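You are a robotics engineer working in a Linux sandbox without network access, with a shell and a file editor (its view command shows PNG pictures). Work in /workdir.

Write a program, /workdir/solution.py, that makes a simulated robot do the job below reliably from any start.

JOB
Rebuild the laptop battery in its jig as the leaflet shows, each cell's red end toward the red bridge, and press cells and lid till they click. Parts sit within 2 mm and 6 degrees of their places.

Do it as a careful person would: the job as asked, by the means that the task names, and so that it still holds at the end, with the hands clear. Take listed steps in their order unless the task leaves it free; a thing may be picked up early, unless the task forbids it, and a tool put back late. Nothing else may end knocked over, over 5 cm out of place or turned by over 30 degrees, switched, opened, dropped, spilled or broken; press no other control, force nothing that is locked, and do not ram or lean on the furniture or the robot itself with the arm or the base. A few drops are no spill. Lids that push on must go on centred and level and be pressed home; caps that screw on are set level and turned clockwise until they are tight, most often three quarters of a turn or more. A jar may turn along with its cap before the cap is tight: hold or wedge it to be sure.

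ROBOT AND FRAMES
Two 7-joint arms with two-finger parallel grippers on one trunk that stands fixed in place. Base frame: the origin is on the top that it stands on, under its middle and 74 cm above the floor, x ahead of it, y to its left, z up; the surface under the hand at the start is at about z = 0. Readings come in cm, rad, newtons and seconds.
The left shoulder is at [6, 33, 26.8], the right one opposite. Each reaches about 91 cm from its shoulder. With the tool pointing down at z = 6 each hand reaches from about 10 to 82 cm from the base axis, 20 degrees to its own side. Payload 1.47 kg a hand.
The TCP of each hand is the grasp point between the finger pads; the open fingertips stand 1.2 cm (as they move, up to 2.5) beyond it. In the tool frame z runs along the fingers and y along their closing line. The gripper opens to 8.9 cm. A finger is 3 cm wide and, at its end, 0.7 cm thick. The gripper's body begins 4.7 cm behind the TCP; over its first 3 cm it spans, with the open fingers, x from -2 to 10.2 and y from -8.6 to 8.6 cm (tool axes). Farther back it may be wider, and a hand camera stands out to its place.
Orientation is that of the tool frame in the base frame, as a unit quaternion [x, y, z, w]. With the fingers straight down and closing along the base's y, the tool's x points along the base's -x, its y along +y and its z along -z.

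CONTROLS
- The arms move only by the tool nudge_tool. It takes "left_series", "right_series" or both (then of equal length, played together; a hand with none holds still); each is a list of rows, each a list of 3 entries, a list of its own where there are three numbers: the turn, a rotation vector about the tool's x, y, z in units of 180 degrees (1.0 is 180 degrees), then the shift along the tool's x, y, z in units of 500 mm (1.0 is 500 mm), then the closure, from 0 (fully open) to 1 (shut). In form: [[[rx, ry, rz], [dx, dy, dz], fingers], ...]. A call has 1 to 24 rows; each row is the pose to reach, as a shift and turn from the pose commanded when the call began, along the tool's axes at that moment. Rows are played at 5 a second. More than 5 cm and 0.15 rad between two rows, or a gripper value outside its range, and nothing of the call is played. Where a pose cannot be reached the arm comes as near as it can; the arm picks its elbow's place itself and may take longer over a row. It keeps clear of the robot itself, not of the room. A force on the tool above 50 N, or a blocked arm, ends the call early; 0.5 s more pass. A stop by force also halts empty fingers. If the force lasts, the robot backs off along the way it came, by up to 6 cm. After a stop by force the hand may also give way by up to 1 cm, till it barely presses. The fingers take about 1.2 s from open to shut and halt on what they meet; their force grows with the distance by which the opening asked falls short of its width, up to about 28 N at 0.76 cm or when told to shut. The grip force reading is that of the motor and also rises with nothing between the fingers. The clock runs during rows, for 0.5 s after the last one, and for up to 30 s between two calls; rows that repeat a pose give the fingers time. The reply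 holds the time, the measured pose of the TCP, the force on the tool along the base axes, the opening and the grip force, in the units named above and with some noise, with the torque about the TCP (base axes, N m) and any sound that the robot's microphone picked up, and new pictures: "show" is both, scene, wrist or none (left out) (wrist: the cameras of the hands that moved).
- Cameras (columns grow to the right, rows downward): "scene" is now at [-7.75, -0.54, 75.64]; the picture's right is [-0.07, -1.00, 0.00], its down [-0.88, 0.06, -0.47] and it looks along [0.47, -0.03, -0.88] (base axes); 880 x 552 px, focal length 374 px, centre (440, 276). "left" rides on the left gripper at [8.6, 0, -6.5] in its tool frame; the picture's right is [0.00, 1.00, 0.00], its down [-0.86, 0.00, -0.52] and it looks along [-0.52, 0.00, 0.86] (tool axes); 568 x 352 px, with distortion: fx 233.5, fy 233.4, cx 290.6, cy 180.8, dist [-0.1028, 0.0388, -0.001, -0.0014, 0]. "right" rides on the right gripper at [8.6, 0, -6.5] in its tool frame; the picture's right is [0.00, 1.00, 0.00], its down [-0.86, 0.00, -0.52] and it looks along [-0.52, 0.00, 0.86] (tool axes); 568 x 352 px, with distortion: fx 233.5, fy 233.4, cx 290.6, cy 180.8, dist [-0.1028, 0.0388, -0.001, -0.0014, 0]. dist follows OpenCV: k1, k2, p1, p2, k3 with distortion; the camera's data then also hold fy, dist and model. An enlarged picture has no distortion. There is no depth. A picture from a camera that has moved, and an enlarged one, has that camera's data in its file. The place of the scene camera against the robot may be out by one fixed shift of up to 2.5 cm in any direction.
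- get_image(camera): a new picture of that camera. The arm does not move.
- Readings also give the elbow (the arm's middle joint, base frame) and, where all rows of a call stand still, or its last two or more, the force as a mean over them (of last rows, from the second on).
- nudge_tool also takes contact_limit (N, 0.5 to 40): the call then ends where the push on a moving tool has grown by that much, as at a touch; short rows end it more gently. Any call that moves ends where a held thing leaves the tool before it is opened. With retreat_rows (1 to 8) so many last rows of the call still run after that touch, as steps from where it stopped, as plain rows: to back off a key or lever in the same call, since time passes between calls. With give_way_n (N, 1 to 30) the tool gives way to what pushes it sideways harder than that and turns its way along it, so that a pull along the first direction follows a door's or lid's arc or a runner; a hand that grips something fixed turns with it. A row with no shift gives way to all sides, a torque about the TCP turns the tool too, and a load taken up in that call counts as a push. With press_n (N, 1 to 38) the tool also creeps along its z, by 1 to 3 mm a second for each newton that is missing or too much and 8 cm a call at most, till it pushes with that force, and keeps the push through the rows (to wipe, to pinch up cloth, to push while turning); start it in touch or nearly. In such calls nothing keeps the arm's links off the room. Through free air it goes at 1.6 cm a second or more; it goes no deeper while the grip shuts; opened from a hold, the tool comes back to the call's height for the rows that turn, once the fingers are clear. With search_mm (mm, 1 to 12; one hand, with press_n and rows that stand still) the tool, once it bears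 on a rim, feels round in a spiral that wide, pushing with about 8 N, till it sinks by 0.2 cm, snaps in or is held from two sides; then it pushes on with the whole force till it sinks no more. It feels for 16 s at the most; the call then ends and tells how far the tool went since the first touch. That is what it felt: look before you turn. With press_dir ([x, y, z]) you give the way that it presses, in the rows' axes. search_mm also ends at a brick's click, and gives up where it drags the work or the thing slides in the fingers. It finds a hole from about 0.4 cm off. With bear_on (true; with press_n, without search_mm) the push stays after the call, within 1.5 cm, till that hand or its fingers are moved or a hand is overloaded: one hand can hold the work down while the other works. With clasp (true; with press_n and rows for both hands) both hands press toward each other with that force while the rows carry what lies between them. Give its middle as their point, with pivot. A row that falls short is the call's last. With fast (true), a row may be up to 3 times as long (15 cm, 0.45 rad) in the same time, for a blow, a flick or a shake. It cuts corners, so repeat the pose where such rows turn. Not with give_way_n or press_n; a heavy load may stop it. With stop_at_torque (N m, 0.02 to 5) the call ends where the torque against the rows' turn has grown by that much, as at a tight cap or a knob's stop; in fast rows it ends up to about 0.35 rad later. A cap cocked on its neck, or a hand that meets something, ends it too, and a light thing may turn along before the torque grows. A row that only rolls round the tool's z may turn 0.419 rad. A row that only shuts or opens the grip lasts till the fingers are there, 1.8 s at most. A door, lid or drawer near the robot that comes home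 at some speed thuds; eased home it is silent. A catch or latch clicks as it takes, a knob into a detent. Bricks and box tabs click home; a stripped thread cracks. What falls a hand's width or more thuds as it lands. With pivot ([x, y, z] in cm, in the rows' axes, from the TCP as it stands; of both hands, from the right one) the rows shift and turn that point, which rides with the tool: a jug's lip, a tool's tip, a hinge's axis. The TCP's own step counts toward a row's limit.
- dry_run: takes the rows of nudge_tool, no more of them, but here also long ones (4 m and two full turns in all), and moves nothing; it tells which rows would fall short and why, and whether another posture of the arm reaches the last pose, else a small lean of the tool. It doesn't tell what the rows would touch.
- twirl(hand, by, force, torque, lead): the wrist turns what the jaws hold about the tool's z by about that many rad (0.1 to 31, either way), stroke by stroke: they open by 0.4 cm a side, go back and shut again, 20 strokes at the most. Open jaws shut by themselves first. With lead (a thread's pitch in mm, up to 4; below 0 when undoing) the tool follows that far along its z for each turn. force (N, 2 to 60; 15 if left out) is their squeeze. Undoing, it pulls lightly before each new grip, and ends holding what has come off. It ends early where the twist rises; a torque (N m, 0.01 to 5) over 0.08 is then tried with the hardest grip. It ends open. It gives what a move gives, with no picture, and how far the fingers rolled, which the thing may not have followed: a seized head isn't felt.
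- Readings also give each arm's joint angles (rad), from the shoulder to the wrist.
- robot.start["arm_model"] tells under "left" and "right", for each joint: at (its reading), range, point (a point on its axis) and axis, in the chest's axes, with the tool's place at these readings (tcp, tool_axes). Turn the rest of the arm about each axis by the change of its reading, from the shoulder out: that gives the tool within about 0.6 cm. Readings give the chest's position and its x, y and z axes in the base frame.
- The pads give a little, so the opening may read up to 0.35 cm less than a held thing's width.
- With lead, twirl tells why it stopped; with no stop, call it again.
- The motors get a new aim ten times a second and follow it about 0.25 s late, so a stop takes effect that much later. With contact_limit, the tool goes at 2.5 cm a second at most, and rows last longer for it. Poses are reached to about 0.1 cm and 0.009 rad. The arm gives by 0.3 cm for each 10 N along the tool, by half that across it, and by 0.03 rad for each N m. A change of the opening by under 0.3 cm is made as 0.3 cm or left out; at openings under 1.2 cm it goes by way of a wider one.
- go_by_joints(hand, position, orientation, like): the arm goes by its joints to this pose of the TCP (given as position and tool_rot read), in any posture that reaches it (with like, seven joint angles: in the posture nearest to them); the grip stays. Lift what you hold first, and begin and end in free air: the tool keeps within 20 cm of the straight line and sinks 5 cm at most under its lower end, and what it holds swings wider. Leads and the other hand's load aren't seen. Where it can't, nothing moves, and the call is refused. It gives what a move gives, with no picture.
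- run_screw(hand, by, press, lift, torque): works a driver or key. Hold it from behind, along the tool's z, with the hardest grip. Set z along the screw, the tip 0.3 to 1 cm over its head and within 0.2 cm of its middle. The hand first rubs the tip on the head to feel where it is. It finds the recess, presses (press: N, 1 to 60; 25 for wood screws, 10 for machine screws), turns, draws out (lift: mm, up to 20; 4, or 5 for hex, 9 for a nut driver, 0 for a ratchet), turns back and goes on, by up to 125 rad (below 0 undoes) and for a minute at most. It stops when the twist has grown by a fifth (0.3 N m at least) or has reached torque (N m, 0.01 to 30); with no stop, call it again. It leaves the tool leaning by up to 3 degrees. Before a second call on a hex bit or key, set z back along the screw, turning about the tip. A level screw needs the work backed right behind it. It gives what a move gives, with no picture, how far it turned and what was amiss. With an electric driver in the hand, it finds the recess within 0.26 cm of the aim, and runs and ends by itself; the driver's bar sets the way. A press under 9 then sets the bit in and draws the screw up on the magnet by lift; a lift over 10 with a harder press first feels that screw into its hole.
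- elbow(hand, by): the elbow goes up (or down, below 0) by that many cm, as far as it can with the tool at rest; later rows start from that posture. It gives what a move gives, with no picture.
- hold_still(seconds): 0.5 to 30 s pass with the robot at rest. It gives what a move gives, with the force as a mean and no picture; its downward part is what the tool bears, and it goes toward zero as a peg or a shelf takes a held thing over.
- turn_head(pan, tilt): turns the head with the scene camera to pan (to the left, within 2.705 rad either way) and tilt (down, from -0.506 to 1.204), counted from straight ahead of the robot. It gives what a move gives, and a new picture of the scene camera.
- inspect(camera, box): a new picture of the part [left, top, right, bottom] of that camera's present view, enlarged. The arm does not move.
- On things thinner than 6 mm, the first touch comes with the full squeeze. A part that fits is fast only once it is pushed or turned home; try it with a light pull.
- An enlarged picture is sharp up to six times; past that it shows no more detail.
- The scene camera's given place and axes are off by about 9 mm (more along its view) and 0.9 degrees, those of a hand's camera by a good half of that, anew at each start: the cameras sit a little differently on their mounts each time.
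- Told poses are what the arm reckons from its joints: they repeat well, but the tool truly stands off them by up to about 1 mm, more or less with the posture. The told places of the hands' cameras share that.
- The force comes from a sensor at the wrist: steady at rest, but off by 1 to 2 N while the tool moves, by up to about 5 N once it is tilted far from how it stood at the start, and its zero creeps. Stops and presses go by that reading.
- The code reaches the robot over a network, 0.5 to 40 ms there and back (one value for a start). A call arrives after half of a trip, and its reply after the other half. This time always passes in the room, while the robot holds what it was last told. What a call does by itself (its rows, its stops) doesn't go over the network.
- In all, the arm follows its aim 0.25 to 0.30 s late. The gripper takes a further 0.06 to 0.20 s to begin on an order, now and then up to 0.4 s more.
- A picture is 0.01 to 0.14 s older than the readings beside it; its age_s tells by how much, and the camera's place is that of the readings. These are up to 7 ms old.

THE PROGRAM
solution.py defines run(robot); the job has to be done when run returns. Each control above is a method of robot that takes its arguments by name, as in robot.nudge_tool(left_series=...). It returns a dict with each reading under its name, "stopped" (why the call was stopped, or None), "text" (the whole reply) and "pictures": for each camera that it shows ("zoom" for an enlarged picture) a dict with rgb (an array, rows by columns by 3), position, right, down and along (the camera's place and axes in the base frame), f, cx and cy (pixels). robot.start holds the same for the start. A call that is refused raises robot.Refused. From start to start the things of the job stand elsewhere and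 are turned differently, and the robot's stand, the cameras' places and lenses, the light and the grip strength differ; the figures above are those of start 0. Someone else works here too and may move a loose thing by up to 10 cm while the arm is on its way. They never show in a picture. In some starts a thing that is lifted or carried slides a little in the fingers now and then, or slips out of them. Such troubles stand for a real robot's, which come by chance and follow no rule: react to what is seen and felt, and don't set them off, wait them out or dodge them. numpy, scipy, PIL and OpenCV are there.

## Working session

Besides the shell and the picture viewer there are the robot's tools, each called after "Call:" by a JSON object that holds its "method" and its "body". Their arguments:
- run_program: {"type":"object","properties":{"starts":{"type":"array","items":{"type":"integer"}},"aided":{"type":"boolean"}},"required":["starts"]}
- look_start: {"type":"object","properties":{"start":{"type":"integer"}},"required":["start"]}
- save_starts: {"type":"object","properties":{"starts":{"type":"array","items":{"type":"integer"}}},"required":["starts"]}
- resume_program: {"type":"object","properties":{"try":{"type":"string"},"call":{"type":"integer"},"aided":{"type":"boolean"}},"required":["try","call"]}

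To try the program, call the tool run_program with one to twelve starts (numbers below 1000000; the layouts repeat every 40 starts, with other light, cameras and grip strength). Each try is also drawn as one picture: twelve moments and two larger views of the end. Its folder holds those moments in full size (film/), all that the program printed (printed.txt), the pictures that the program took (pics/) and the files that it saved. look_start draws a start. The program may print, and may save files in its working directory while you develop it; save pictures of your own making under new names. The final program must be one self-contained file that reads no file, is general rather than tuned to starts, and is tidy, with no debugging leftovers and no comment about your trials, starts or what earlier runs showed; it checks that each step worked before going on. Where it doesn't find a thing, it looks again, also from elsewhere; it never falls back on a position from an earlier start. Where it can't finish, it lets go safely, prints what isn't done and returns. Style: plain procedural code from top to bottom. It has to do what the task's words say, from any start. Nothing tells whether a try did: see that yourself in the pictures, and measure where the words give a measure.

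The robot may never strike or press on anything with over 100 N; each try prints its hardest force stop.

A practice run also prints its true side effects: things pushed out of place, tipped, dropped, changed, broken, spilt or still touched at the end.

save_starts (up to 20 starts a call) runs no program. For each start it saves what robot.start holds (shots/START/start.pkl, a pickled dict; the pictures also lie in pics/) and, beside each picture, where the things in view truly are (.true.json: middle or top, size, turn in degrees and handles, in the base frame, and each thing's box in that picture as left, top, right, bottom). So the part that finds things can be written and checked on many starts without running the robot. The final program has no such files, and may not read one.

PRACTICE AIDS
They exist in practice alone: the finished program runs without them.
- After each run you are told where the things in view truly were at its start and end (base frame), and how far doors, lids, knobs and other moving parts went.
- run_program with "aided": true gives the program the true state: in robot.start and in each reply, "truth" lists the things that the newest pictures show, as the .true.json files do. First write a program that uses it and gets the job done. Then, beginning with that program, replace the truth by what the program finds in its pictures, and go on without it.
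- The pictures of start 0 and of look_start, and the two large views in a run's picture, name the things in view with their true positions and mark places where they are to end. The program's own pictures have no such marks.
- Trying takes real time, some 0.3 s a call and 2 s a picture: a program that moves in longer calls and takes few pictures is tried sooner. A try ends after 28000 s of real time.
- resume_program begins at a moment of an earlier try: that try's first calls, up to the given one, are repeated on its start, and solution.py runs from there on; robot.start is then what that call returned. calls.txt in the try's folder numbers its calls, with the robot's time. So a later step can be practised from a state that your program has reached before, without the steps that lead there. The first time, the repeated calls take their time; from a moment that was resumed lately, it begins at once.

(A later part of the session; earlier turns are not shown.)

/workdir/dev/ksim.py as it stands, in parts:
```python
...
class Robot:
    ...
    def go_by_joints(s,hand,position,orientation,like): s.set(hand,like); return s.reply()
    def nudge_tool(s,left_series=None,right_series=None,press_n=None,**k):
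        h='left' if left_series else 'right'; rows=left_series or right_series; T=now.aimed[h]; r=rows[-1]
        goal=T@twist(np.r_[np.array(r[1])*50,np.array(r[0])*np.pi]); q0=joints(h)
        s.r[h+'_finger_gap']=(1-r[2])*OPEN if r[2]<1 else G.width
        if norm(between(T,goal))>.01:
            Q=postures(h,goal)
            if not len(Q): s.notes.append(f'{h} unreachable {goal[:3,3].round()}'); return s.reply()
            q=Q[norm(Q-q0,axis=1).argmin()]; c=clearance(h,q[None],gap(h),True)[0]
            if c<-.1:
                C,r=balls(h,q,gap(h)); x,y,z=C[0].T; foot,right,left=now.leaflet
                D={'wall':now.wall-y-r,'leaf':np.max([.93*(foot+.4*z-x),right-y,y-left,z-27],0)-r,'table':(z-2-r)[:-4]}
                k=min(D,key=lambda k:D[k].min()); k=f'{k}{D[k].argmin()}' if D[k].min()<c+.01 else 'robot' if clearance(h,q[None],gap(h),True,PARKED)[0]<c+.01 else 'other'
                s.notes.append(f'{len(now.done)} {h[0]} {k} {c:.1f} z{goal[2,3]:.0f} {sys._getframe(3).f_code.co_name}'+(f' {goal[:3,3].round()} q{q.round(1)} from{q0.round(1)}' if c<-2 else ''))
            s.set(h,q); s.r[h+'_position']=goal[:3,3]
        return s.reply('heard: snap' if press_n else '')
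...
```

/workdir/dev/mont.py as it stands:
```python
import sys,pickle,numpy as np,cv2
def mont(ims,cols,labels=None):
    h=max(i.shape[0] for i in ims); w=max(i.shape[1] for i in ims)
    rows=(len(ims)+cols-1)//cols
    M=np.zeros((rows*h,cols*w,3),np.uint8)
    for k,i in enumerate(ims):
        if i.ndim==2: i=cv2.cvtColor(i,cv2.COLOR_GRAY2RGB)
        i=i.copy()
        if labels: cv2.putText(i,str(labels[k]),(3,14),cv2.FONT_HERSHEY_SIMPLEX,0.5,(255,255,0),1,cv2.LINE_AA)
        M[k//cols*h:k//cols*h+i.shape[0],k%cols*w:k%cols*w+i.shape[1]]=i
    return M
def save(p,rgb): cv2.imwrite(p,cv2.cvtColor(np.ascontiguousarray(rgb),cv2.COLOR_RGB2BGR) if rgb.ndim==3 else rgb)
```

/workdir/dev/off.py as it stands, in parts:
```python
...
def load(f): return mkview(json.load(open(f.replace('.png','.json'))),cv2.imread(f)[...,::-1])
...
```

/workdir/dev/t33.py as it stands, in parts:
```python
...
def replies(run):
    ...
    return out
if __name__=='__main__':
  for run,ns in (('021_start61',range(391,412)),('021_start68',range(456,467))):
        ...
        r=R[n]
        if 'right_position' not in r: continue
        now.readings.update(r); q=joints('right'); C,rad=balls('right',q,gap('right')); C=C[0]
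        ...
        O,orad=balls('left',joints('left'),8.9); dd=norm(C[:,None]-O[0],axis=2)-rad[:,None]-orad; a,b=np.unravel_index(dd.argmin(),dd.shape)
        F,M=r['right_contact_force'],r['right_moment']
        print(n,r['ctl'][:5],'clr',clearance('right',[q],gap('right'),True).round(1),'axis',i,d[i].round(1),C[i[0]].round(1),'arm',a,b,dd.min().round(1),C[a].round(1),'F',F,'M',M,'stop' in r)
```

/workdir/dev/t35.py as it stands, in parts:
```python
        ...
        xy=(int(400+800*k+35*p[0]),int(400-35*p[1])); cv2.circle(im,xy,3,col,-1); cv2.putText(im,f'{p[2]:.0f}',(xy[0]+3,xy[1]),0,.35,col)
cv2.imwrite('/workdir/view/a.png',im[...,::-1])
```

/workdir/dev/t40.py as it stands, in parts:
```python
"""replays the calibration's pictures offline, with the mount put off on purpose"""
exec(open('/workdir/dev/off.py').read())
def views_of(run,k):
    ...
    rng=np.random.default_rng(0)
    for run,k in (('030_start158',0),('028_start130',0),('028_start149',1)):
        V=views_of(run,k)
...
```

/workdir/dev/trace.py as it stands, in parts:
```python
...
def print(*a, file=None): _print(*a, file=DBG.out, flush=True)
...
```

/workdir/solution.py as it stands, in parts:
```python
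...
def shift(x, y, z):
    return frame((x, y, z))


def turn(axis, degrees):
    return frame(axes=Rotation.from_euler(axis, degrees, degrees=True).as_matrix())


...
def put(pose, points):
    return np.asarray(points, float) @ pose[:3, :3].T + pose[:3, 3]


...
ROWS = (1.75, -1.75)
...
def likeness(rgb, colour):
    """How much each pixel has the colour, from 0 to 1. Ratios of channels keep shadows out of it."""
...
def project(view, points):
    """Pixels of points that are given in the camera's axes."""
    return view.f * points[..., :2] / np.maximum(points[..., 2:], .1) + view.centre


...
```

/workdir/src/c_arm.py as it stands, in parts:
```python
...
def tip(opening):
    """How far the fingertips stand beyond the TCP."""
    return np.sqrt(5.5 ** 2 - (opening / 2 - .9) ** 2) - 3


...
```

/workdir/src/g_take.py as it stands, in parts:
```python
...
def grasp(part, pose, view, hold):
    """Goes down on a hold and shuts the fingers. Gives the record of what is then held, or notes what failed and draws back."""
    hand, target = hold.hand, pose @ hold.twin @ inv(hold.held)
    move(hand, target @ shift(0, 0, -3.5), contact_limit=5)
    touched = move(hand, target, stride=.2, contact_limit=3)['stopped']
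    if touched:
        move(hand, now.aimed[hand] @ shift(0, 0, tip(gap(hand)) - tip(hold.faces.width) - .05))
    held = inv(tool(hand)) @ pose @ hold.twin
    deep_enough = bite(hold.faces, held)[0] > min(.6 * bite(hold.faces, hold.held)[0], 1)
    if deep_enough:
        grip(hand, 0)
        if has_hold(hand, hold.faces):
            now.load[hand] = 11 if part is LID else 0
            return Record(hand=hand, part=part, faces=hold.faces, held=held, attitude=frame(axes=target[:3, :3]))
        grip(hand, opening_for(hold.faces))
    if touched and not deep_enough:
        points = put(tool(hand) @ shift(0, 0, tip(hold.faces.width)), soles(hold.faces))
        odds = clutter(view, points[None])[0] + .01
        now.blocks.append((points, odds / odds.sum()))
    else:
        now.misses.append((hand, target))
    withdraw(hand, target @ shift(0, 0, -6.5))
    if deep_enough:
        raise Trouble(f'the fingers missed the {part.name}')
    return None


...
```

Call:
{"method": "run_program", "body": {"starts": [200,207,211,214,218,221,225,228,232,235,239,202]}}

```text
start 200: the program ran to its end; ended at 722 s after 462 calls; force stops 0; side effects: none; picture: runs/031_start200/film.png
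truly, at the start (base frame, cm): protection board middle [46.2, -32.1, 2.6], turned -2.0 degrees; blue contact bridge middle [24.9, -31.8, 1.6], turned -2.0 degrees; white contact bridge middle [29.7, -32.0, 1.6], turned -2.0 degrees; white contact bridge middle [34.5, -32.2, 1.6], turned -2.0 degrees; red contact bridge middle [39.3, -32.5, 1.6], turned -2.0 degrees; round cell middle [39.5, 31.3, 0.9], turned -139.0 degrees; round cell middle [20.2, 20.8, 1.6], turned -173.0 degrees; round cell middle [33.8, 21.3, 2.5], turned 90.0 degrees; round cell middle [33.8, 12.3, 2.5], turned -90.0 degrees; round cell middle [48.7, 9.3, 0.9], turned -66.0 degrees; round cell middle [43.7, 18.3, 1.5], turned 103.0 degrees; battery lid middle [35.3, -42.0, 1.5], turned -2.0 degrees; cell tray middle [33.8, 16.8, 1.0], turned -90.0 degrees; battery shell middle [30.8, -10.2, 2.0], turned -90.0 degrees; pack parts tray middle [35.5, -37.5, 0.8], turned -92.0 degrees; battery leaflet middle [62.9, -6.8, 13.3], turned -89.0 degrees
truly, at the end (base frame, cm): protection board middle [30.8, -21.1, 2.6], turned -90.0 degrees; blue contact bridge middle [30.9, 1.7, 2.6], turned 90.0 degrees; white contact bridge middle [30.9, -12.3, 2.6], turned -91.0 degrees; white contact bridge middle [30.9, -5.3, 2.6], turned 90.0 degrees; red contact bridge middle [30.9, -19.3, 2.6], turned -90.0 degrees; round cell middle [29.1, -1.8, 2.6], turned -90.0 degrees; round cell middle [29.1, -15.8, 2.6], turned -90.0 degrees; round cell middle [32.6, -8.8, 2.6], turned -90.0 degrees; round cell middle [32.6, -1.8, 2.6], turned -90.0 degrees; round cell middle [29.1, -8.8, 2.6], turned -90.0 degrees; battery lid middle [30.9, -10.2, 3.0], turned -90.0 degrees
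fit_part: the cell slipped out

start 207: the program ran to its end; ended at 739 s after 474 calls; force stops 0; side effects: none; picture: runs/031_start207/film.png
truly, at the start (base frame, cm): protection board middle [49.1, -28.6, 2.2], turned 96.0 degrees; blue contact bridge middle [25.4, -26.3, 1.6], turned -2.0 degrees; white contact bridge middle [30.2, -26.4, 1.6], turned -2.0 degrees; white contact bridge middle [35.0, -26.6, 1.6], turned -2.0 degrees; red contact bridge middle [39.8, -26.7, 1.6], turned -2.0 degrees; round cell middle [17.2, 23.1, 0.9], turned -62.0 degrees; round cell middle [30.7, 23.5, 1.5], turned 154.0 degrees; round cell middle [18.6, 13.3, 0.9], turned -88.0 degrees; round cell middle [33.9, 13.5, 1.5], turned -178.0 degrees; round cell middle [54.4, 25.6, 0.9], turned -109.0 degrees; round cell middle [48.2, 12.0, 0.9], turned 41.0 degrees; battery lid middle [35.9, -36.3, 1.5], turned -2.0 degrees; cell tray middle [33.8, 21.8, 1.0], turned -90.0 degrees; battery shell middle [30.8, -5.2, 2.0], turned -90.0 degrees; pack jig middle [30.8, -5.2, 1.0], turned -90.0 degrees; battery leaflet middle [62.8, -5.2, 13.3], turned -90.0 degrees
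truly, at the end (base frame, cm): protection board middle [30.8, -16.0, 2.6], turned -90.0 degrees; blue contact bridge middle [30.9, 6.8, 2.6], turned 90.0 degrees; white contact bridge middle [30.9, -7.2, 2.6], turned 89.0 degrees; white contact bridge middle [30.9, -0.3, 2.6], turned 90.0 degrees; red contact bridge middle [30.9, -14.2, 2.6], turned 90.0 degrees; round cell middle [32.6, 3.3, 2.6], turned -90.0 degrees; round cell middle [29.1, -3.7, 2.6], turned -90.0 degrees; round cell middle [29.1, -10.7, 2.6], turned -91.0 degrees; round cell middle [29.1, 3.3, 2.6], turned -90.0 degrees; battery lid middle [30.9, -5.1, 3.0], turned -90.0 degrees

start 211: the program ran to its end; ended at 892 s after 579 calls; force stops 0; side effects: none; picture: runs/031_start211/film.png
truly, at the start (base frame, cm): protection board middle [47.6, -19.1, 1.8], turned 104.0 degrees; blue contact bridge middle [25.0, -17.0, 1.6], turned 0.0 degrees; white contact bridge middle [29.8, -17.0, 1.6], turned 0.0 degrees; white contact bridge middle [34.6, -17.0, 1.6], turned 0.0 degrees; red contact bridge middle [39.4, -17.0, 1.6], turned 0.0 degrees; round cell middle [28.7, 39.3, 1.8], turned 87.0 degrees; round cell middle [24.1, 28.8, 1.5], turned -102.0 degrees; round cell middle [31.3, 29.8, 1.5], turned 88.0 degrees; round cell middle [39.5, 16.7, 0.9], turned 11.0 degrees; round cell middle [36.6, 31.6, 1.5], turned -76.0 degrees; round cell middle [49.2, 35.2, 0.9], turned 86.0 degrees; battery lid middle [35.8, -26.7, 1.5], turned 0.0 degrees; cell tray middle [33.8, 31.8, 1.0], turned -90.0 degrees; pack parts tray middle [35.8, -22.2, 0.8], turned -90.0 degrees; battery shell middle [30.8, 4.8, 2.0], turned -90.0 degrees; pack jig middle [30.8, 4.8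, 1.0], turned -90.0 degrees
truly, at the end (base frame, cm): protection board middle [30.8, -6.0, 2.6], turned -90.0 degrees; round cell middle [29.1, 13.3, 2.6], turned -90.0 degrees; round cell middle [29.1, -0.7, 2.6], turned -90.0 degrees; round cell middle [32.6, 6.3, 2.6], turned -90.0 degrees; round cell middle [32.6, 13.3, 2.6], turned -90.0 degrees; round cell middle [29.1, 6.3, 2.6], turned -90.0 degrees; battery lid middle [30.9, 4.9, 3.0], turned -90.0 degrees
fit_part: the board slipped out
fit_part: the cell slipped out

start 214: the program ran to its end; ended at 800 s after 504 calls; force stops 0; side effects: none; picture: runs/031_start214/film.png
truly, at the start (base frame, cm): protection board middle [47.0, -25.5, 2.6], turned -1.0 degrees; blue contact bridge middle [25.7, -25.6, 1.6], turned -1.0 degrees; white contact bridge middle [30.5, -25.7, 1.6], turned -1.0 degrees; white contact bridge middle [35.3, -25.8, 1.6], turned -1.0 degrees; red contact bridge middle [40.1, -26.0, 1.6], turned -1.0 degrees; round cell middle [26.0, 24.8, 2.5], turned -89.0 degrees; round cell middle [23.5, 12.4, 1.8], turned 69.0 degrees; round cell middle [29.5, 15.5, 1.5], turned 97.0 degrees; round cell middle [17.5, 33.7, 0.9], turned 53.0 degrees; round cell middle [41.5, 19.3, 2.7], turned -112.0 degrees; round cell middle [47.2, 13.4, 1.6], turned 176.0 degrees; battery lid middle [36.2, -35.6, 1.5], turned -1.0 degrees; battery shell middle [30.8, -5.2, 2.0], turned -90.0 degrees; pack parts tray middle [36.3, -31.1, 0.8], turned -91.0 degrees; cell tray middle [33.6, 20.4, 1.0], turned -89.0 degrees; pack jig middle [30.8, -5.2, 1.0], turned -90.0 degrees
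truly, at the end (base frame, cm): protection board middle [30.9, -16.0, 2.6], turned -90.0 degrees; blue contact bridge middle [30.9, 6.8, 2.6], turned -91.0 degrees; white contact bridge middle [30.8, -0.2, 2.6], turned 89.0 degrees; white contact bridge middle [30.9, -7.2, 2.6], turned 89.0 degrees; red contact bridge middle [30.9, -14.2, 2.6], turned -90.0 degrees; round cell middle [32.6, 3.3, 2.6], turned -90.0 degrees; round cell middle [29.1, -3.7, 2.6], turned -90.0 degrees; round cell middle [32.6, -10.7, 2.6], turned -90.0 degrees; round cell middle [29.1, -10.7, 2.6], turned -90.0 degrees; round cell middle [32.6, -3.7, 2.6], turned -90.0 degrees; battery lid middle [30.9, -5.1, 3.0], turned -90.0 degrees
fit_part: the cell slipped out

start 218: the program ran to its end; ended at 677 s after 435 calls; force stops 1, the hardest at 50 N; side effects: none; picture: runs/031_start218/film.png
truly, at the start (base frame, cm): protection board middle [44.3, -26.9, 1.6], turned -3.0 degrees; blue contact bridge middle [25.0, -27.0, 1.6], turned 0.0 degrees; white contact bridge middle [29.8, -27.0, 1.6], turned 0.0 degrees; white contact bridge middle [34.6, -27.0, 1.6], turned 0.0 degrees; red contact bridge middle [39.4, -27.0, 1.6], turned 0.0 degrees; round cell middle [39.0, 30.0, 1.5], turned -1.0 degrees; round cell middle [25.0, 12.5, 1.9], turned -7.0 degrees; round cell middle [13.1, 12.9, 0.9], turned 130.0 degrees; round cell middle [30.4, 28.7, 1.7], turned 95.0 degrees; round cell middle [50.9, 21.9, 0.9], turned -132.0 degrees; round cell middle [51.3, 16.2, 0.9], turned 115.0 degrees; battery lid middle [35.8, -36.7, 1.5], turned 0.0 degrees; battery leaflet middle [62.9, -1.3, 13.3], turned -91.0 degrees; cell tray middle [33.8, 21.8,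 1.0], turned -90.0 degrees; battery shell middle [30.8, -5.2, 2.0], turned -90.0 degrees; pack jig middle [30.8, -5.2, 1.0], turned -90.0 degrees
truly, at the end (base frame, cm): protection board middle [30.9, -16.0, 2.6], turned -90.0 degrees; red contact bridge middle [30.9, -14.2, 2.6], turned 90.0 degrees; round cell middle [29.1, 3.3, 2.6], turned -90.0 degrees; round cell middle [29.1, -10.7, 2.6], turned -90.0 degrees; round cell middle [32.6, 3.3, 2.6], turned -90.0 degrees; round cell middle [32.6, -3.7, 2.6], turned -90.0 degrees; battery lid middle [30.9, -5.1, 3.0], turned -90.0 degrees

start 221: the program ran to its end; ended at 794 s after 521 calls; force stops 0; side effects: none; picture: runs/031_start221/film.png
truly, at the start (base frame, cm): protection board middle [41.8, -27.5, 2.6], turned -66.0 degrees; blue contact bridge middle [20.0, -27.0, 1.6], turned 0.0 degrees; white contact bridge middle [24.8, -27.0, 1.6], turned 0.0 degrees; white contact bridge middle [29.6, -27.0, 1.6], turned 0.0 degrees; red contact bridge middle [34.4, -27.0, 1.6], turned 0.0 degrees; round cell middle [44.5, 32.0, 0.9], turned 114.0 degrees; round cell middle [8.6, 12.7, 0.9], turned -57.0 degrees; round cell middle [18.1, 26.9, 1.7], turned 63.0 degrees; round cell middle [25.9, 18.4, 1.5], turned -86.0 degrees; round cell middle [36.3, 26.7, 2.5], turned -92.0 degrees; round cell middle [38.2, 16.2, 1.7], turned -35.0 degrees; battery lid middle [30.8, -36.7, 1.5], turned 0.0 degrees; pack parts tray middle [30.8, -32.2, 0.8], turned -90.0 degrees; battery leaflet middle [57.6, -11.2, 13.3], turned -91.0 degrees; cell tray middle [28.6, 22.5, 1.0], turned -92.0 degrees; battery shell middle [25.8, -5.2, 2.0], turned -90.0 degrees
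truly, at the end (base frame, cm): protection board middle [25.9, -16.1, 2.6], turned -90.0 degrees; white contact bridge middle [25.9, -0.2, 2.6], turned 89.0 degrees; white contact bridge middle [25.9, -7.2, 2.6], turned 89.0 degrees; red contact bridge middle [25.9, -14.3, 2.6], turned 90.0 degrees; round cell middle [27.6, -3.7, 2.6], turned -90.0 degrees; round cell middle [27.6, 3.3, 2.6], turned -90.0 degrees; round cell middle [24.1, -10.7, 2.6], turned -90.0 degrees; round cell middle [24.1, -3.7, 2.6], turned -90.0 degrees; battery lid middle [25.9, -5.1, 3.0], turned -90.0 degrees
fit_part: the white bridge slipped out
fit_part: the cell slipped out

start 225: the program ran to its end; ended at 839 s after 524 calls; force stops 0; side effects: none; picture: runs/031_start225/film.png
truly, at the start (base frame, cm): protection board middle [45.7, -30.0, 2.1], turned -29.0 degrees; blue contact bridge middle [25.0, -27.0, 1.6], turned 0.0 degrees; white contact bridge middle [29.8, -27.0, 1.6], turned 0.0 degrees; white contact bridge middle [34.6, -27.0, 1.6], turned 0.0 degrees; red contact bridge middle [39.4, -27.0, 1.6], turned 0.0 degrees; round cell middle [24.9, 22.7, 1.7], turned -35.0 degrees; round cell middle [11.9, 14.8, 0.9], turned 81.0 degrees; round cell middle [40.7, 36.5, 0.9], turned 119.0 degrees; round cell middle [30.2, 16.7, 1.5], turned 83.0 degrees; round cell middle [47.6, 21.7, 0.9], turned 100.0 degrees; round cell middle [41.3, 17.3, 2.5], turned 90.0 degrees; battery lid middle [35.8, -36.7, 1.5], turned 0.0 degrees; pack parts tray middle [35.8, -32.2, 0.8], turned -90.0 degrees; cell tray middle [33.8, 21.8, 1.0], turned -90.0 degrees; battery shell middle [30.8, -5.2, 2.0], turned -90.0 degrees; battery leaflet middle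 [62.8, -0.7, 13.3], turned -88.0 degrees
truly, at the end (base frame, cm): protection board middle [30.8, -16.0, 2.6], turned -90.0 degrees; blue contact bridge middle [30.9, 6.8, 2.6], turned -91.0 degrees; white contact bridge middle [30.8, -0.3, 2.6], turned 90.0 degrees; white contact bridge middle [30.8, -7.2, 2.6], turned 90.0 degrees; red contact bridge middle [30.9, -14.2, 2.6], turned 90.0 degrees; round cell middle [29.1, -3.7, 2.6], turned -90.0 degrees; round cell middle [32.6, -10.7, 2.6], turned -90.0 degrees; round cell middle [32.6, -3.7, 2.6], turned -90.0 degrees; round cell middle [29.1, 3.3, 2.6], turned -90.0 degrees; round cell middle [32.6, 3.3, 2.6], turned -90.0 degrees; battery lid middle [30.9, -5.1, 3.0], turned -90.0 degrees

start 228: the program ran to its end; ended at 809 s after 525 calls; force stops 0; side effects: none; picture: runs/031_start228/film.png
truly, at the start (base frame, cm): protection board middle [43.5, -22.7, 1.8], turned -28.0 degrees; blue contact bridge middle [20.0, -22.0, 1.6], turned 0.0 degrees; white contact bridge middle [24.8, -22.0, 1.6], turned 0.0 degrees; white contact bridge middle [29.6, -22.0, 1.6], turned 0.0 degrees; red contact bridge middle [34.4, -22.0, 1.6], turned 0.0 degrees; round cell middle [23.3, 18.5, 1.5], turned 179.0 degrees; round cell middle [14.1, 26.9, 0.9], turned -94.0 degrees; round cell middle [26.5, 25.0, 1.5], turned 106.0 degrees; round cell middle [13.4, 17.9, 0.9], turned 53.0 degrees; round cell middle [44.8, 17.0, 0.9], turned 51.0 degrees; round cell middle [37.8, 32.1, 2.1], turned 61.0 degrees; battery lid middle [30.8, -31.7, 1.5], turned 0.0 degrees; battery leaflet middle [57.3, 1.1, 13.3], turned -89.0 degrees; cell tray middle [28.8, 26.8, 1.0], turned -90.0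 degrees; battery shell middle [25.8, -0.2, 2.0], turned -90.0 degrees; pack jig middle [25.8, -0.2, 1.0], turned -90.0 degrees
truly, at the end (base frame, cm): protection board middle [25.9, -11.0, 2.6], turned -90.0 degrees; red contact bridge middle [25.9, -9.2, 2.6], turned 90.0 degrees; round cell middle [24.1, 8.3, 2.6], turned -90.0 degrees; round cell middle [27.6, 8.3, 2.6], turned -90.0 degrees; battery lid middle [25.9, -0.1, 3.0], turned -90.0 degrees
fit_part: the cell slipped out
fit_part: the lid is not where it was seen

start 232: the program ran to its end; ended at 733 s after 479 calls; force stops 0; side effects: none; picture: runs/031_start232/film.png
truly, at the start (base frame, cm): protection board middle [45.8, -20.2, 1.6], turned 79.0 degrees; blue contact bridge middle [25.0, -17.0, 1.6], turned 0.0 degrees; white contact bridge middle [29.8, -17.0, 1.6], turned 0.0 degrees; white contact bridge middle [34.6, -17.0, 1.6], turned 0.0 degrees; red contact bridge middle [39.4, -17.0, 1.6], turned 0.0 degrees; round cell middle [35.1, 47.4, 0.9], turned 125.0 degrees; round cell middle [20.0, 43.3, 0.9], turned 15.0 degrees; round cell middle [31.9, 23.8, 1.8], turned 109.0 degrees; round cell middle [19.7, 29.0, 1.5], turned 17.0 degrees; round cell middle [49.0, 34.1, 0.9], turned 66.0 degrees; round cell middle [38.8, 28.4, 1.5], turned 91.0 degrees; battery lid middle [35.8, -26.7, 1.5], turned 0.0 degrees; cell tray middle [33.8, 31.8, 1.0], turned -90.0 degrees; battery leaflet middle [62.9, 4.1, 13.3], turned -89.0 degrees; pack parts tray middle [35.8, -22.2, 0.8], turned -90.0 degrees; battery shell middle [30.8, 4.8, 2.0], turned -90.0 degrees
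truly, at the end (base frame, cm): protection board middle [30.9, -6.0, 2.6], turned -90.0 degrees; round cell middle [32.6, 13.3, 2.6], turned -90.0 degrees; round cell middle [32.6, -0.7, 2.6], turned -90.0 degrees; round cell middle [29.1, 6.3, 2.6], turned -90.0 degrees; round cell middle [29.1, -0.7, 2.6], turned -90.0 degrees; battery lid middle [30.9, 4.9, 3.0], turned -90.0 degrees
fit_part: the fingers missed the cell

start 235: the program ran to its end; ended at 702 s after 463 calls; force stops 0; side effects: none; picture: runs/031_start235/film.png
truly, at the start (base frame, cm): protection board middle [48.6, -19.3, 2.2], turned 44.0 degrees; blue contact bridge middle [24.9, -20.3, 1.6], turned -3.0 degrees; white contact bridge middle [29.7, -20.5, 1.6], turned -3.0 degrees; white contact bridge middle [34.5, -20.8, 1.6], turned -3.0 degrees; red contact bridge middle [39.3, -21.0, 1.6], turned -3.0 degrees; round cell middle [29.2, 29.5, 1.5], turned 58.0 degrees; round cell middle [17.4, 14.5, 0.9], turned 150.0 degrees; round cell middle [19.8, 31.3, 1.5], turned -14.0 degrees; round cell middle [36.9, 36.3, 1.8], turned -97.0 degrees; round cell middle [44.6, 32.5, 1.7], turned -64.0 degrees; round cell middle [39.3, 24.4, 1.5], turned -84.0 degrees; battery lid middle [35.2, -30.5, 1.5], turned -3.0 degrees; battery shell middle [30.8, -0.2, 2.0], turned -90.0 degrees; pack parts tray middle [35.4, -26.0, 0.8], turned -93.0 degrees; pack jig middle [30.8, -0.2, 1.0], turned -90.0 degrees; cell tray middle [34.4, 28.0, 1.0], turned -85.0 degrees
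truly, at the end (base frame, cm): protection board middle [30.8, -11.0, 2.6], turned -90.0 degrees; blue contact bridge middle [30.9, 11.7, 2.6], turned 90.0 degrees; white contact bridge middle [30.9, 4.8, 2.6], turned 90.0 degrees; white contact bridge middle [30.8, -2.3, 2.6], turned 91.0 degrees; red contact bridge middle [30.9, -9.2, 2.6], turned 89.0 degrees; round cell middle [29.1, 8.3, 2.6], turned -90.0 degrees; round cell middle [29.1, -5.7, 2.6], turned -90.0 degrees; round cell middle [32.6, 8.3, 2.6], turned -90.0 degrees; round cell middle [32.6, 1.3, 2.6], turned -90.0 degrees; round cell middle [29.1, 1.3, 2.6], turned -90.0 degrees; battery lid middle [30.9, -0.1, 3.0], turned -90.0 degrees

start 239: the program ran to its end; ended at 695 s after 460 calls; force stops 0; side effects: none; picture: runs/031_start239/film.png
truly, at the start (base frame, cm): protection board middle [46.3, -26.4, 2.6], turned 0.0 degrees; blue contact bridge middle [25.0, -27.0, 1.6], turned 0.0 degrees; white contact bridge middle [29.8, -27.0, 1.6], turned 0.0 degrees; white contact bridge middle [34.6, -27.0, 1.6], turned 0.0 degrees; red contact bridge middle [39.4, -27.0, 1.6], turned 0.0 degrees; round cell middle [31.4, 15.2, 1.7], turned -65.0 degrees; round cell middle [13.0, 24.2, 0.9], turned -75.0 degrees; round cell middle [20.8, 11.5, 0.9], turned 102.0 degrees; round cell middle [46.3, 40.5, 0.9], turned -1.0 degrees; round cell middle [51.2, 20.5, 0.9], turned -129.0 degrees; round cell middle [47.2, 18.2, 1.6], turned -35.0 degrees; battery lid middle [35.8, -36.7, 1.5], turned 0.0 degrees; battery leaflet middle [61.7, -3.8, 13.3], turned -91.0 degrees; cell tray middle [33.8, 21.8, 1.0], turned -90.0 degrees; battery shell middle [30.8, -5.2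, 2.0], turned -90.0 degrees; pack jig middle [30.8, -5.2, 1.0], turned -90.0 degrees
truly, at the end (base frame, cm): protection board middle [30.9, -16.0, 2.6], turned -90.0 degrees; white contact bridge middle [30.9, -0.3, 2.6], turned 90.0 degrees; red contact bridge middle [30.9, -14.2, 2.6], turned 90.0 degrees; round cell middle [32.6, -10.7, 2.6], turned -90.0 degrees; round cell middle [29.1, -10.7, 2.6], turned -90.0 degrees; round cell middle [29.1, 3.3, 2.6], turned -90.0 degrees; round cell middle [29.1, -3.7, 2.6], turned -90.0 degrees; battery lid middle [30.9, -5.1, 3.0], turned -90.0 degrees

start 202: the program ran to its end; ended at 727 s after 473 calls; force stops 0; side effects: none; picture: runs/031_start202/film.png
truly, at the start (base frame, cm): protection board middle [50.0, -27.1, 1.9], turned 70.0 degrees; blue contact bridge middle [25.0, -27.0, 1.6], turned 0.0 degrees; white contact bridge middle [29.8, -27.0, 1.6], turned 0.0 degrees; white contact bridge middle [34.6, -27.0, 1.6], turned 0.0 degrees; red contact bridge middle [39.4, -27.0, 1.6], turned 0.0 degrees; round cell middle [19.5, 24.3, 0.9], turned 95.0 degrees; round cell middle [17.9, 18.9, 0.9], turned -153.0 degrees; round cell middle [29.7, 13.7, 1.8], turned -81.0 degrees; round cell middle [28.8, 28.1, 1.7], turned 97.0 degrees; round cell middle [49.2, 27.9, 0.9], turned -139.0 degrees; round cell middle [45.5, 20.8, 1.9], turned 44.0 degrees; battery lid middle [35.8, -36.7, 1.5], turned 0.0 degrees; pack parts tray middle [35.8, -32.2, 0.8], turned -90.0 degrees; battery leaflet middle [62.7, -9.6, 13.3], turned -91.0 degrees; battery shell middle [30.8, -5.2, 2.0], turned -90.0 degrees; pack jig middle [30.8, -5.2, 1.0], turned -90.0 degrees
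truly, at the end (base frame, cm): protection board middle [30.9, -16.1, 2.6], turned -90.0 degrees; blue contact bridge middle [30.9, 6.8, 2.6], turned 90.0 degrees; white contact bridge middle [30.8, -0.2, 2.6], turned 89.0 degrees; white contact bridge middle [30.8, -7.2, 2.6], turned 90.0 degrees; red contact bridge middle [30.9, -14.3, 2.6], turned 90.0 degrees; round cell middle [32.6, -10.7, 2.6], turned -90.0 degrees; round cell middle [32.6, -3.7, 2.6], turned -90.0 degrees; round cell middle [29.1, -10.7, 2.6], turned -90.0 degrees; round cell middle [29.1, 3.3, 2.6], turned -90.0 degrees; battery lid middle [30.9, -5.1, 3.0], turned -90.0 degrees
fit_part: the cell slipped out
```

```bash
cd /workdir && ls runs/031_start228 runs/031_start228/film | head -40; head -c 600 runs/031_start228/calls.txt; for s in 200 207 211 214 218 221 225 228 232 235 239 202; do echo -n "$s: $(grep -c -i snap runs/031_start$s/calls.txt) "; done; echo; grep -i -E 'leant|blocked' runs/031_*/calls.txt | head -3; cat runs/031_start228/printed.txt; python3 - <<'E'
import json,glob
T=json.load(open('/workdir/shots/0/pics/000_scene.true.json'))
print([k for k in T]); print([t for t in T['things'] if 'lid' in t['name'] or 'shell' in t['name']])
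for k in T:
    if k!='things': print(k,str(T[k])[:900])
E
```

```text
runs/031_start228:
calls.txt
film
film.png
pics
printed.txt
solution.py

runs/031_start228/film:
00_0s.png
01_35s.png
02_61s.png
03_98s.png
04_139s.png
05_197s.png
06_246s.png
07_344s.png
08_482s.png
09_628s.png
10_698s.png
11_809s.png
1 0.1 s inspect
2 2.2 s go_by_joints
3 3.5 s go_by_joints
4 4.8 s go_by_joints
5 4.8 s inspect
6 7.0 s go_by_joints
7 9.1 s go_by_joints
8 9.1 s inspect
9 10.8 s go_by_joints
10 10.8 s inspect
11 12.9 s go_by_joints
12 12.9 s inspect
13 15.9 s go_by_joints
14 15.9 s inspect
15 18.4 s go_by_joints
16 18.5 s inspect
17 20.1 s go_by_joints
18 21.6 s go_by_joints
19 23.7 s go_by_joints
20 25.8 s go_by_joints
21 25.8 s inspect
22 27.5 s go_by_joints
23 27.5 s inspect
24 29.2 s go_by_joints
25 29.2 s inspect
26 31.0 s go_by_joints
27 31.0 s inspect
28 33.5 s go_by_joints
29 33.5 s inspect
30 35.1 s 200: 0 207: 0 211: 0 214: 0 218: 0 221: 0 225: 0 228: 0 232: 0 235: 0 239: 0 202: 0 
fit_part: the cell slipped out
fit_part: the lid is not where it was seen
['time_s', 'things']
[{'name': 'battery lid', 'centre': [35.3, -42.0, 1.5], 'size': [25.0, 6.0, 1.7], 'yaw': -2.0, 'tilt': 0, 'foot_top_z': [0.6, 2.3], 'box': [584, 211, 637, 308]}, {'name': 'battery shell', 'centre': [30.8, -10.2, 2.0], 'size': [25.0, 6.0, 1.2], 'yaw': -90.0, 'tilt': 0, 'foot_top_z': [1.4, 2.6], 'box': [418, 265, 532, 296]}]
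time_s 0.0
```

View /workdir/runs/031_start228/film.png

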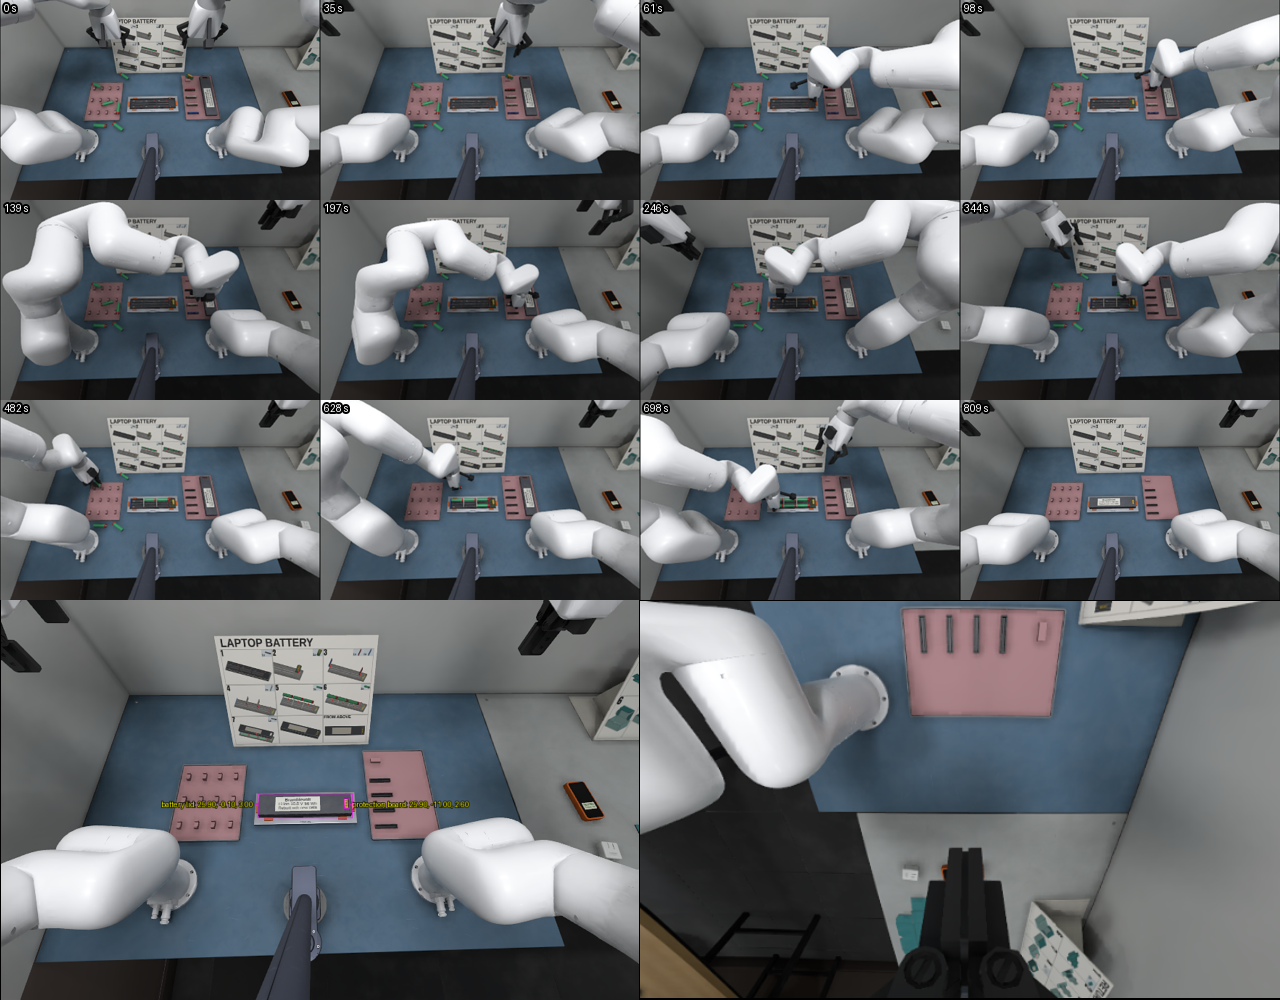

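```bash
cd /workdir && for s in 121 126 130 137 143 146 149 156 158; do echo "$s: $(sed -n '/STEP 11/,$p' runs/028_start$s/trace.txt | grep -E 'let go|seated|heard' | sed -e 's/#[0-9]* t=[0-9]* *//' -e 's/  */ /g' -e 's/\] \[[^]]*\]/]/' | tr '\n' ';' | cut -c1-300)"; done; python3 - <<'E'
exec(open('/workdir/dev/t33.py').read().split("if __name__")[0])
for run in ('028_start146','028_start149','028_start156'):
    R=replies(run); ns=sorted(R)[-32:]; out=[]
    for n in ns:
        r=R[n]; h='left' if 'left_series' in r['line'] else 'right'
        if h+'_position' in r and r[h+'_position'][2]<7 and 'series' in r['line']: out.append('%s y%.0f z%.2f F%.0f'%(re.search(r"press_n': \d+|contact_limit': \d+|$",r['line'].strip())[0].replace("': ",'').replace('contact_limit','c').replace('press_n','p'),r[h+'_position'][1],r[h+'_position'][2],r[h+'_contact_force'][2]))
    print(run,' | '.join(out))
print(tip(0),tip(6))
E
ls runs | head -20; grep -l -i "truth" dev/*.py | head
```

```text
121: let go at [-0.1 0.03 2.98 0.04 0.08 -0.47];seated [-0.01 -0.03 0.09 -0.79 0.45 -0.24] pressed;heard: snap 15;seated [-0.03 0.05 0.01 -0.94 0.12 0.19] home;
126: let go at [ 0.01 0.05 3.11 -0.12 -0.19 -0.24];seated [-0.02 0.01 0.1 -0.35 0.62 -0.29] pressed;heard: snap 22;seated [-0.03 0.06 0.04 -0.45 0.14 -0.05] home;
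130: let go at [-0.06 0.07 3. 0.14 0.33 -0.08];seated [-0.03 0.01 0.04 -0.46 0.89 -0.1 ] pressed;heard: snap 15;seated [-0.05 0.09 0.01 -0.22 0.17 0.25] home;
137: let go at [ 0.03 0.04 3.14 -0.01 -0.1 -0.11];seated [-0.03 -0.02 0.06 -1.1 0.94 -0.37] pressed;heard: snap 22;seated [-0.07 0.11 0.04 -1.01 0.1 0.27] home;
143: let go at [-0.04 0.01 3.05 -0.13 -0.2 -0.19];seated [ 0.08 0.05 0.17 -0.28 0.03 -0.09] pressed;heard: snap 22;seated [-0.01 0.05 0.02 -0.33 0.22 -0.07] home;
146: let go at [ 0.04 0.02 3.06 -0.1 -0.15 0.04];seated [ 0.01 -0.01 0.04 -0.3 1.05 -0.21] pressed;heard: snap 15;seated [-0.02 0.07 -0.02 -0.25 0.61 -0.08] home;
149: let go at [-0. 0.02 2.98 -0.11 0.19 -0.31];seated [-0.02 0.04 0.04 -0.52 0.76 -0.23] pressed;heard: snap 22;seated [-0.02 0.06 -0.03 -0.52 0.35 0.06] home;
156: let go at [-0.03 0.04 3.01 0.08 0.12 -0.18];seated [-0.05 -0. 0.06 -0.69 0.69 -0.06] pressed;heard: snap 29;seated [-0.02 0.07 -0.01 -0.95 0.18 0.16] home;
158: let go at [ 0.02 0.01 3.18 -0.04 -0.59 -0.18];seated [-0.01 -0.02 0.1 -0.59 0.5 -0.07] pressed;heard: snap 22;seated [-0.02 0.05 0.03 -0.86 0.29 -0.21] home;
028_start146 c5 y-10 z6.52 F-0 | c5 y-10 z4.71 F1 |  y-10 z4.71 F0 | c3 y-10 z6.32 F1 | p8 y-10 z6.29 F8 | p15 y-10 z6.16 F15 | c3 y-19 z6.19 F1 | p8 y-19 z6.16 F8 | c3 y-1 z6.20 F1 | p8 y-1 z6.17 F8
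028_start149 c5 y-5 z6.59 F-1 | c5 y-5 z4.74 F0 |  y-5 z4.74 F-1 | c3 y-5 z6.38 F-0 | p8 y-5 z6.34 F7 | p15 y-5 z6.32 F14 | p22 y-5 z6.19 F23 | c3 y-14 z6.25 F0 | p8 y-14 z6.21 F8 | c3 y4 z6.24 F1 | p8 y4 z6.22 F7
028_start156 c5 y-5 z6.51 F-0 | c5 y-5 z4.66 F1 |  y-5 z4.65 F-0 | c3 y-5 z6.35 F0 | p8 y-5 z6.32 F7 | p15 y-5 z6.28 F15 | p22 y-5 z6.25 F23 | p29 y-5 z6.17 F30 | c3 y-14 z6.21 F1 | p8 y-14 z6.18 F6 | c3 y4 z6.22 F1 | p8 y4 z6.19 F8
2.4258639865002145 2.0833060108555337
015_start19
015_start2
015_start4
016_start0
016_start14
016_start15
016_start16
016_start20
016_start22
016_start24
016_start31
016_start35
016_start5
016_start8
016_start9
017_start0
017_start13
017_start2
017_start22
017_start27
dev/t14.py
dev/t15.py
dev/t16.py
dev/t18.py
dev/t20.py
dev/t29.py
dev/x5.py
```

```bash
cd /workdir && cat > dev/t41.py <<'E'
exec(open('/workdir/dev/off.py').read())
import os
shell={200:(30.85,-10.15),207:(30.85,-5.15),211:(30.85,4.85),214:(30.85,-5.15),218:(30.85,-5.15),221:(25.85,-5.15),225:(30.85,-5.15),228:(25.85,-.15),232:(30.85,4.85),235:(30.85,-.15),239:(30.85,-5.15),202:(30.85,-5.15)}
ims=[];names=[]
gx,gy=np.meshgrid(np.linspace(-14.5,14.5,560),np.linspace(5,-5,193)); G=np.c_[gx.ravel(),gy.ravel(),np.full(gx.size,3.0)]
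for s,c in shell.items():
    J=shift(*c,0)@turn('z',-90); best=(0,None)
    for f in sorted(glob.glob(f'runs/031_start{s}/pics/*_zoom.png'))[-45:]:
        v=load(f); px=project(v,put(inv(v.pose)@J,G)).reshape(193,560,2)
        im=cv2.remap(v.rgb,px.astype(np.float32),None,cv2.INTER_LINEAR)
        g=likeness(im,'green')>.6; r=likeness(im,'red')>.6
        cells=[g[(abs(gx-x+.5)<2.2)&(abs(gy-y)<1)].mean() for x in (5.6,-1.4,-8.4) for y in ROWS]
        sc=min(cells)+.1*np.mean(cells)+.5*(im.sum(2)>0).mean()
        if sc>best[0]: best=(sc,im)
    ims.append((255*(np.clip(best[1],0,255)/255)**.8).astype(np.uint8)); names.append(str(s))
rows=[np.hstack([cv2.putText(ims[i+k].copy(),names[i+k],(4,16),0,.55,(255,255,0),1,cv2.LINE_AA) for k in range(2)]) for i in range(0,12,2)]
cv2.imwrite('view/a.png',np.vstack(rows)[...,::-1])
E
python3 dev/t41.py; cmp solution.py runs/031_start202/solution.py && echo same file; ls runs/031_start200/pics | wc -l
```

```text
same file
254
```

View /workdir/view/a.png

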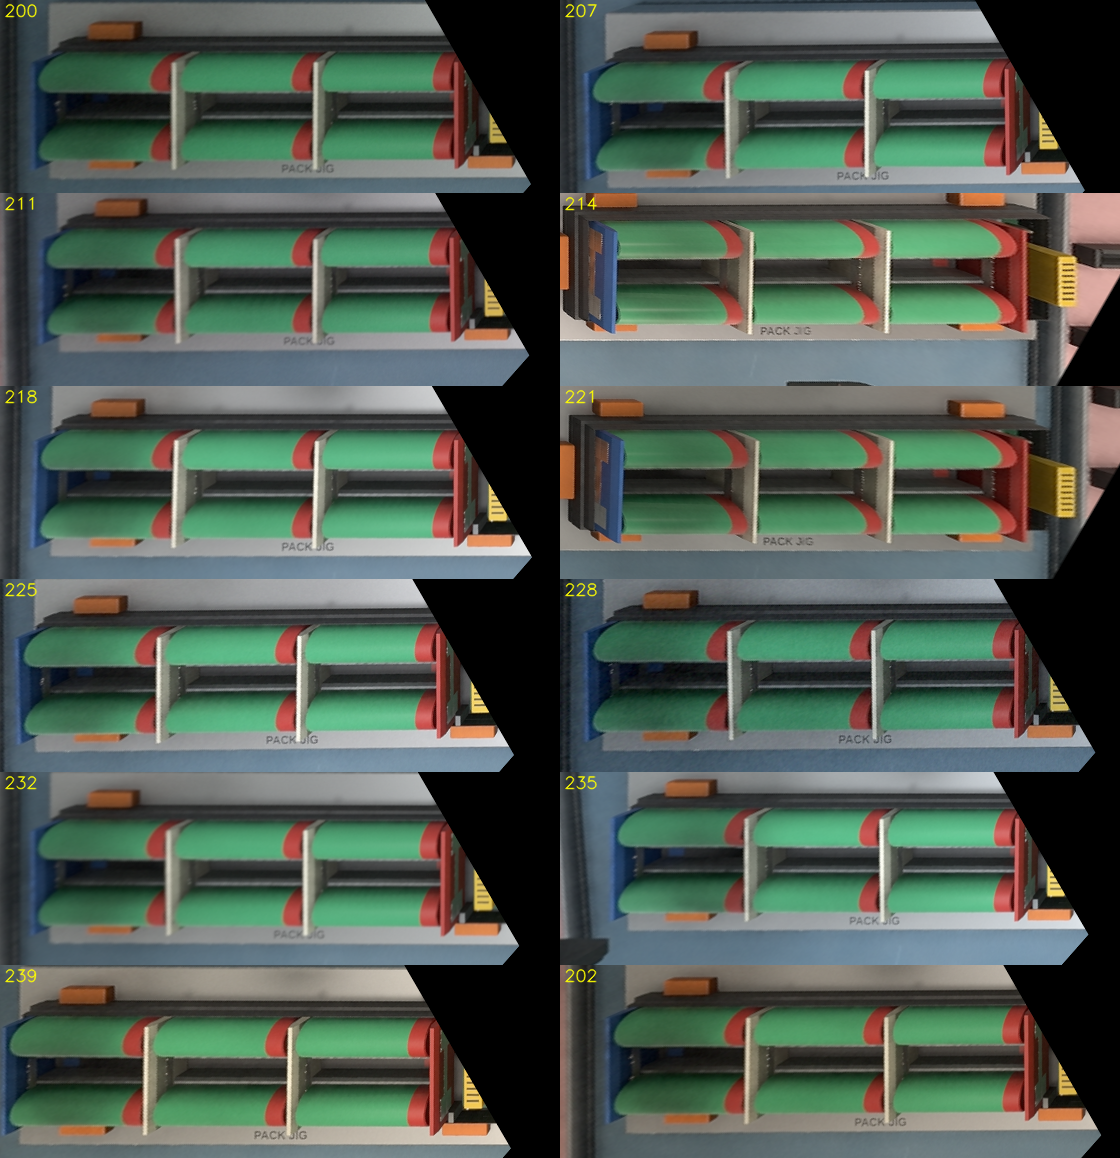

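```bash
cd /workdir && python3 - <<'E'
import re,glob
for d in sorted(glob.glob('runs/031_*')):
    s=''.join({'inspect':'i','nudge_tool':'n','go_by_joints':'g'}.get(l.split()[3],'?') for l in open(d+'/calls.txt') if l.strip())
    # a press is the run of nudges between two pairs of seat pictures that follows an insertion
    seq=[len(m[1]) for m in re.finditer(r'iin{4,5}g*ii(n{6,})(?=ii)',s)]
    again=len(re.findall(r'ii(n{10,})ii(n{6,})(?=ii)',s))
    print(d[9:],'force steps per cell',[k-5 for k in seq[:-1]],'lid',seq[-1]-13,'second presses',again,'|',open(d+'/printed.txt').read().count('slipped'),'slips')
E
md5sum solution.py; grep -n -E "open\(|import " solution.py
```

```text
start200 force steps per cell [1, 2, 1, 1, 1, 1] lid 2 second presses 0 | 1 slips
start202 force steps per cell [1, 3, 1, 1, 2, 3] lid 2 second presses 0 | 1 slips
start207 force steps per cell [2, 1, 1, 1, 1, 1] lid 3 second presses 0 | 0 slips
start211 force steps per cell [2, 1, 2, 2, 2, 1] lid 3 second presses 0 | 2 slips
start214 force steps per cell [2, 2, 1, 3, 1, 1] lid 3 second presses 0 | 1 slips
start218 force steps per cell [2, 2, 2, 1, 2, 1] lid 4 second presses 0 | 0 slips
start221 force steps per cell [1, 1, 1, 2, 1, 2] lid 3 second presses 0 | 2 slips
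start225 force steps per cell [1, 1, 2, 1, 1, 2] lid 4 second presses 0 | 0 slips
start228 force steps per cell [1, 1, 1, 1, 1, 1] lid 4 second presses 0 | 1 slips
start232 force steps per cell [1, 1, 1, 3, 1, 1] lid 4 second presses 0 | 0 slips
start235 force steps per cell [1, 1, 2, 1, 1, 1] lid 3 second presses 0 | 0 slips
start239 force steps per cell [1, 2, 1, 1, 3, 2] lid 3 second presses 0 | 0 slips
fee131b9e6fb06ab12a8f2196eea9cc3  solution.py
6:from contextlib import suppress
7:from itertools import islice, permutations, product
8:from types import SimpleNamespace as Record
10:import cv2
11:import numpy as np
12:from numpy.linalg import inv, norm
13:from scipy.spatial import ConvexHull
14:from scipy.spatial.transform import Rotation
```

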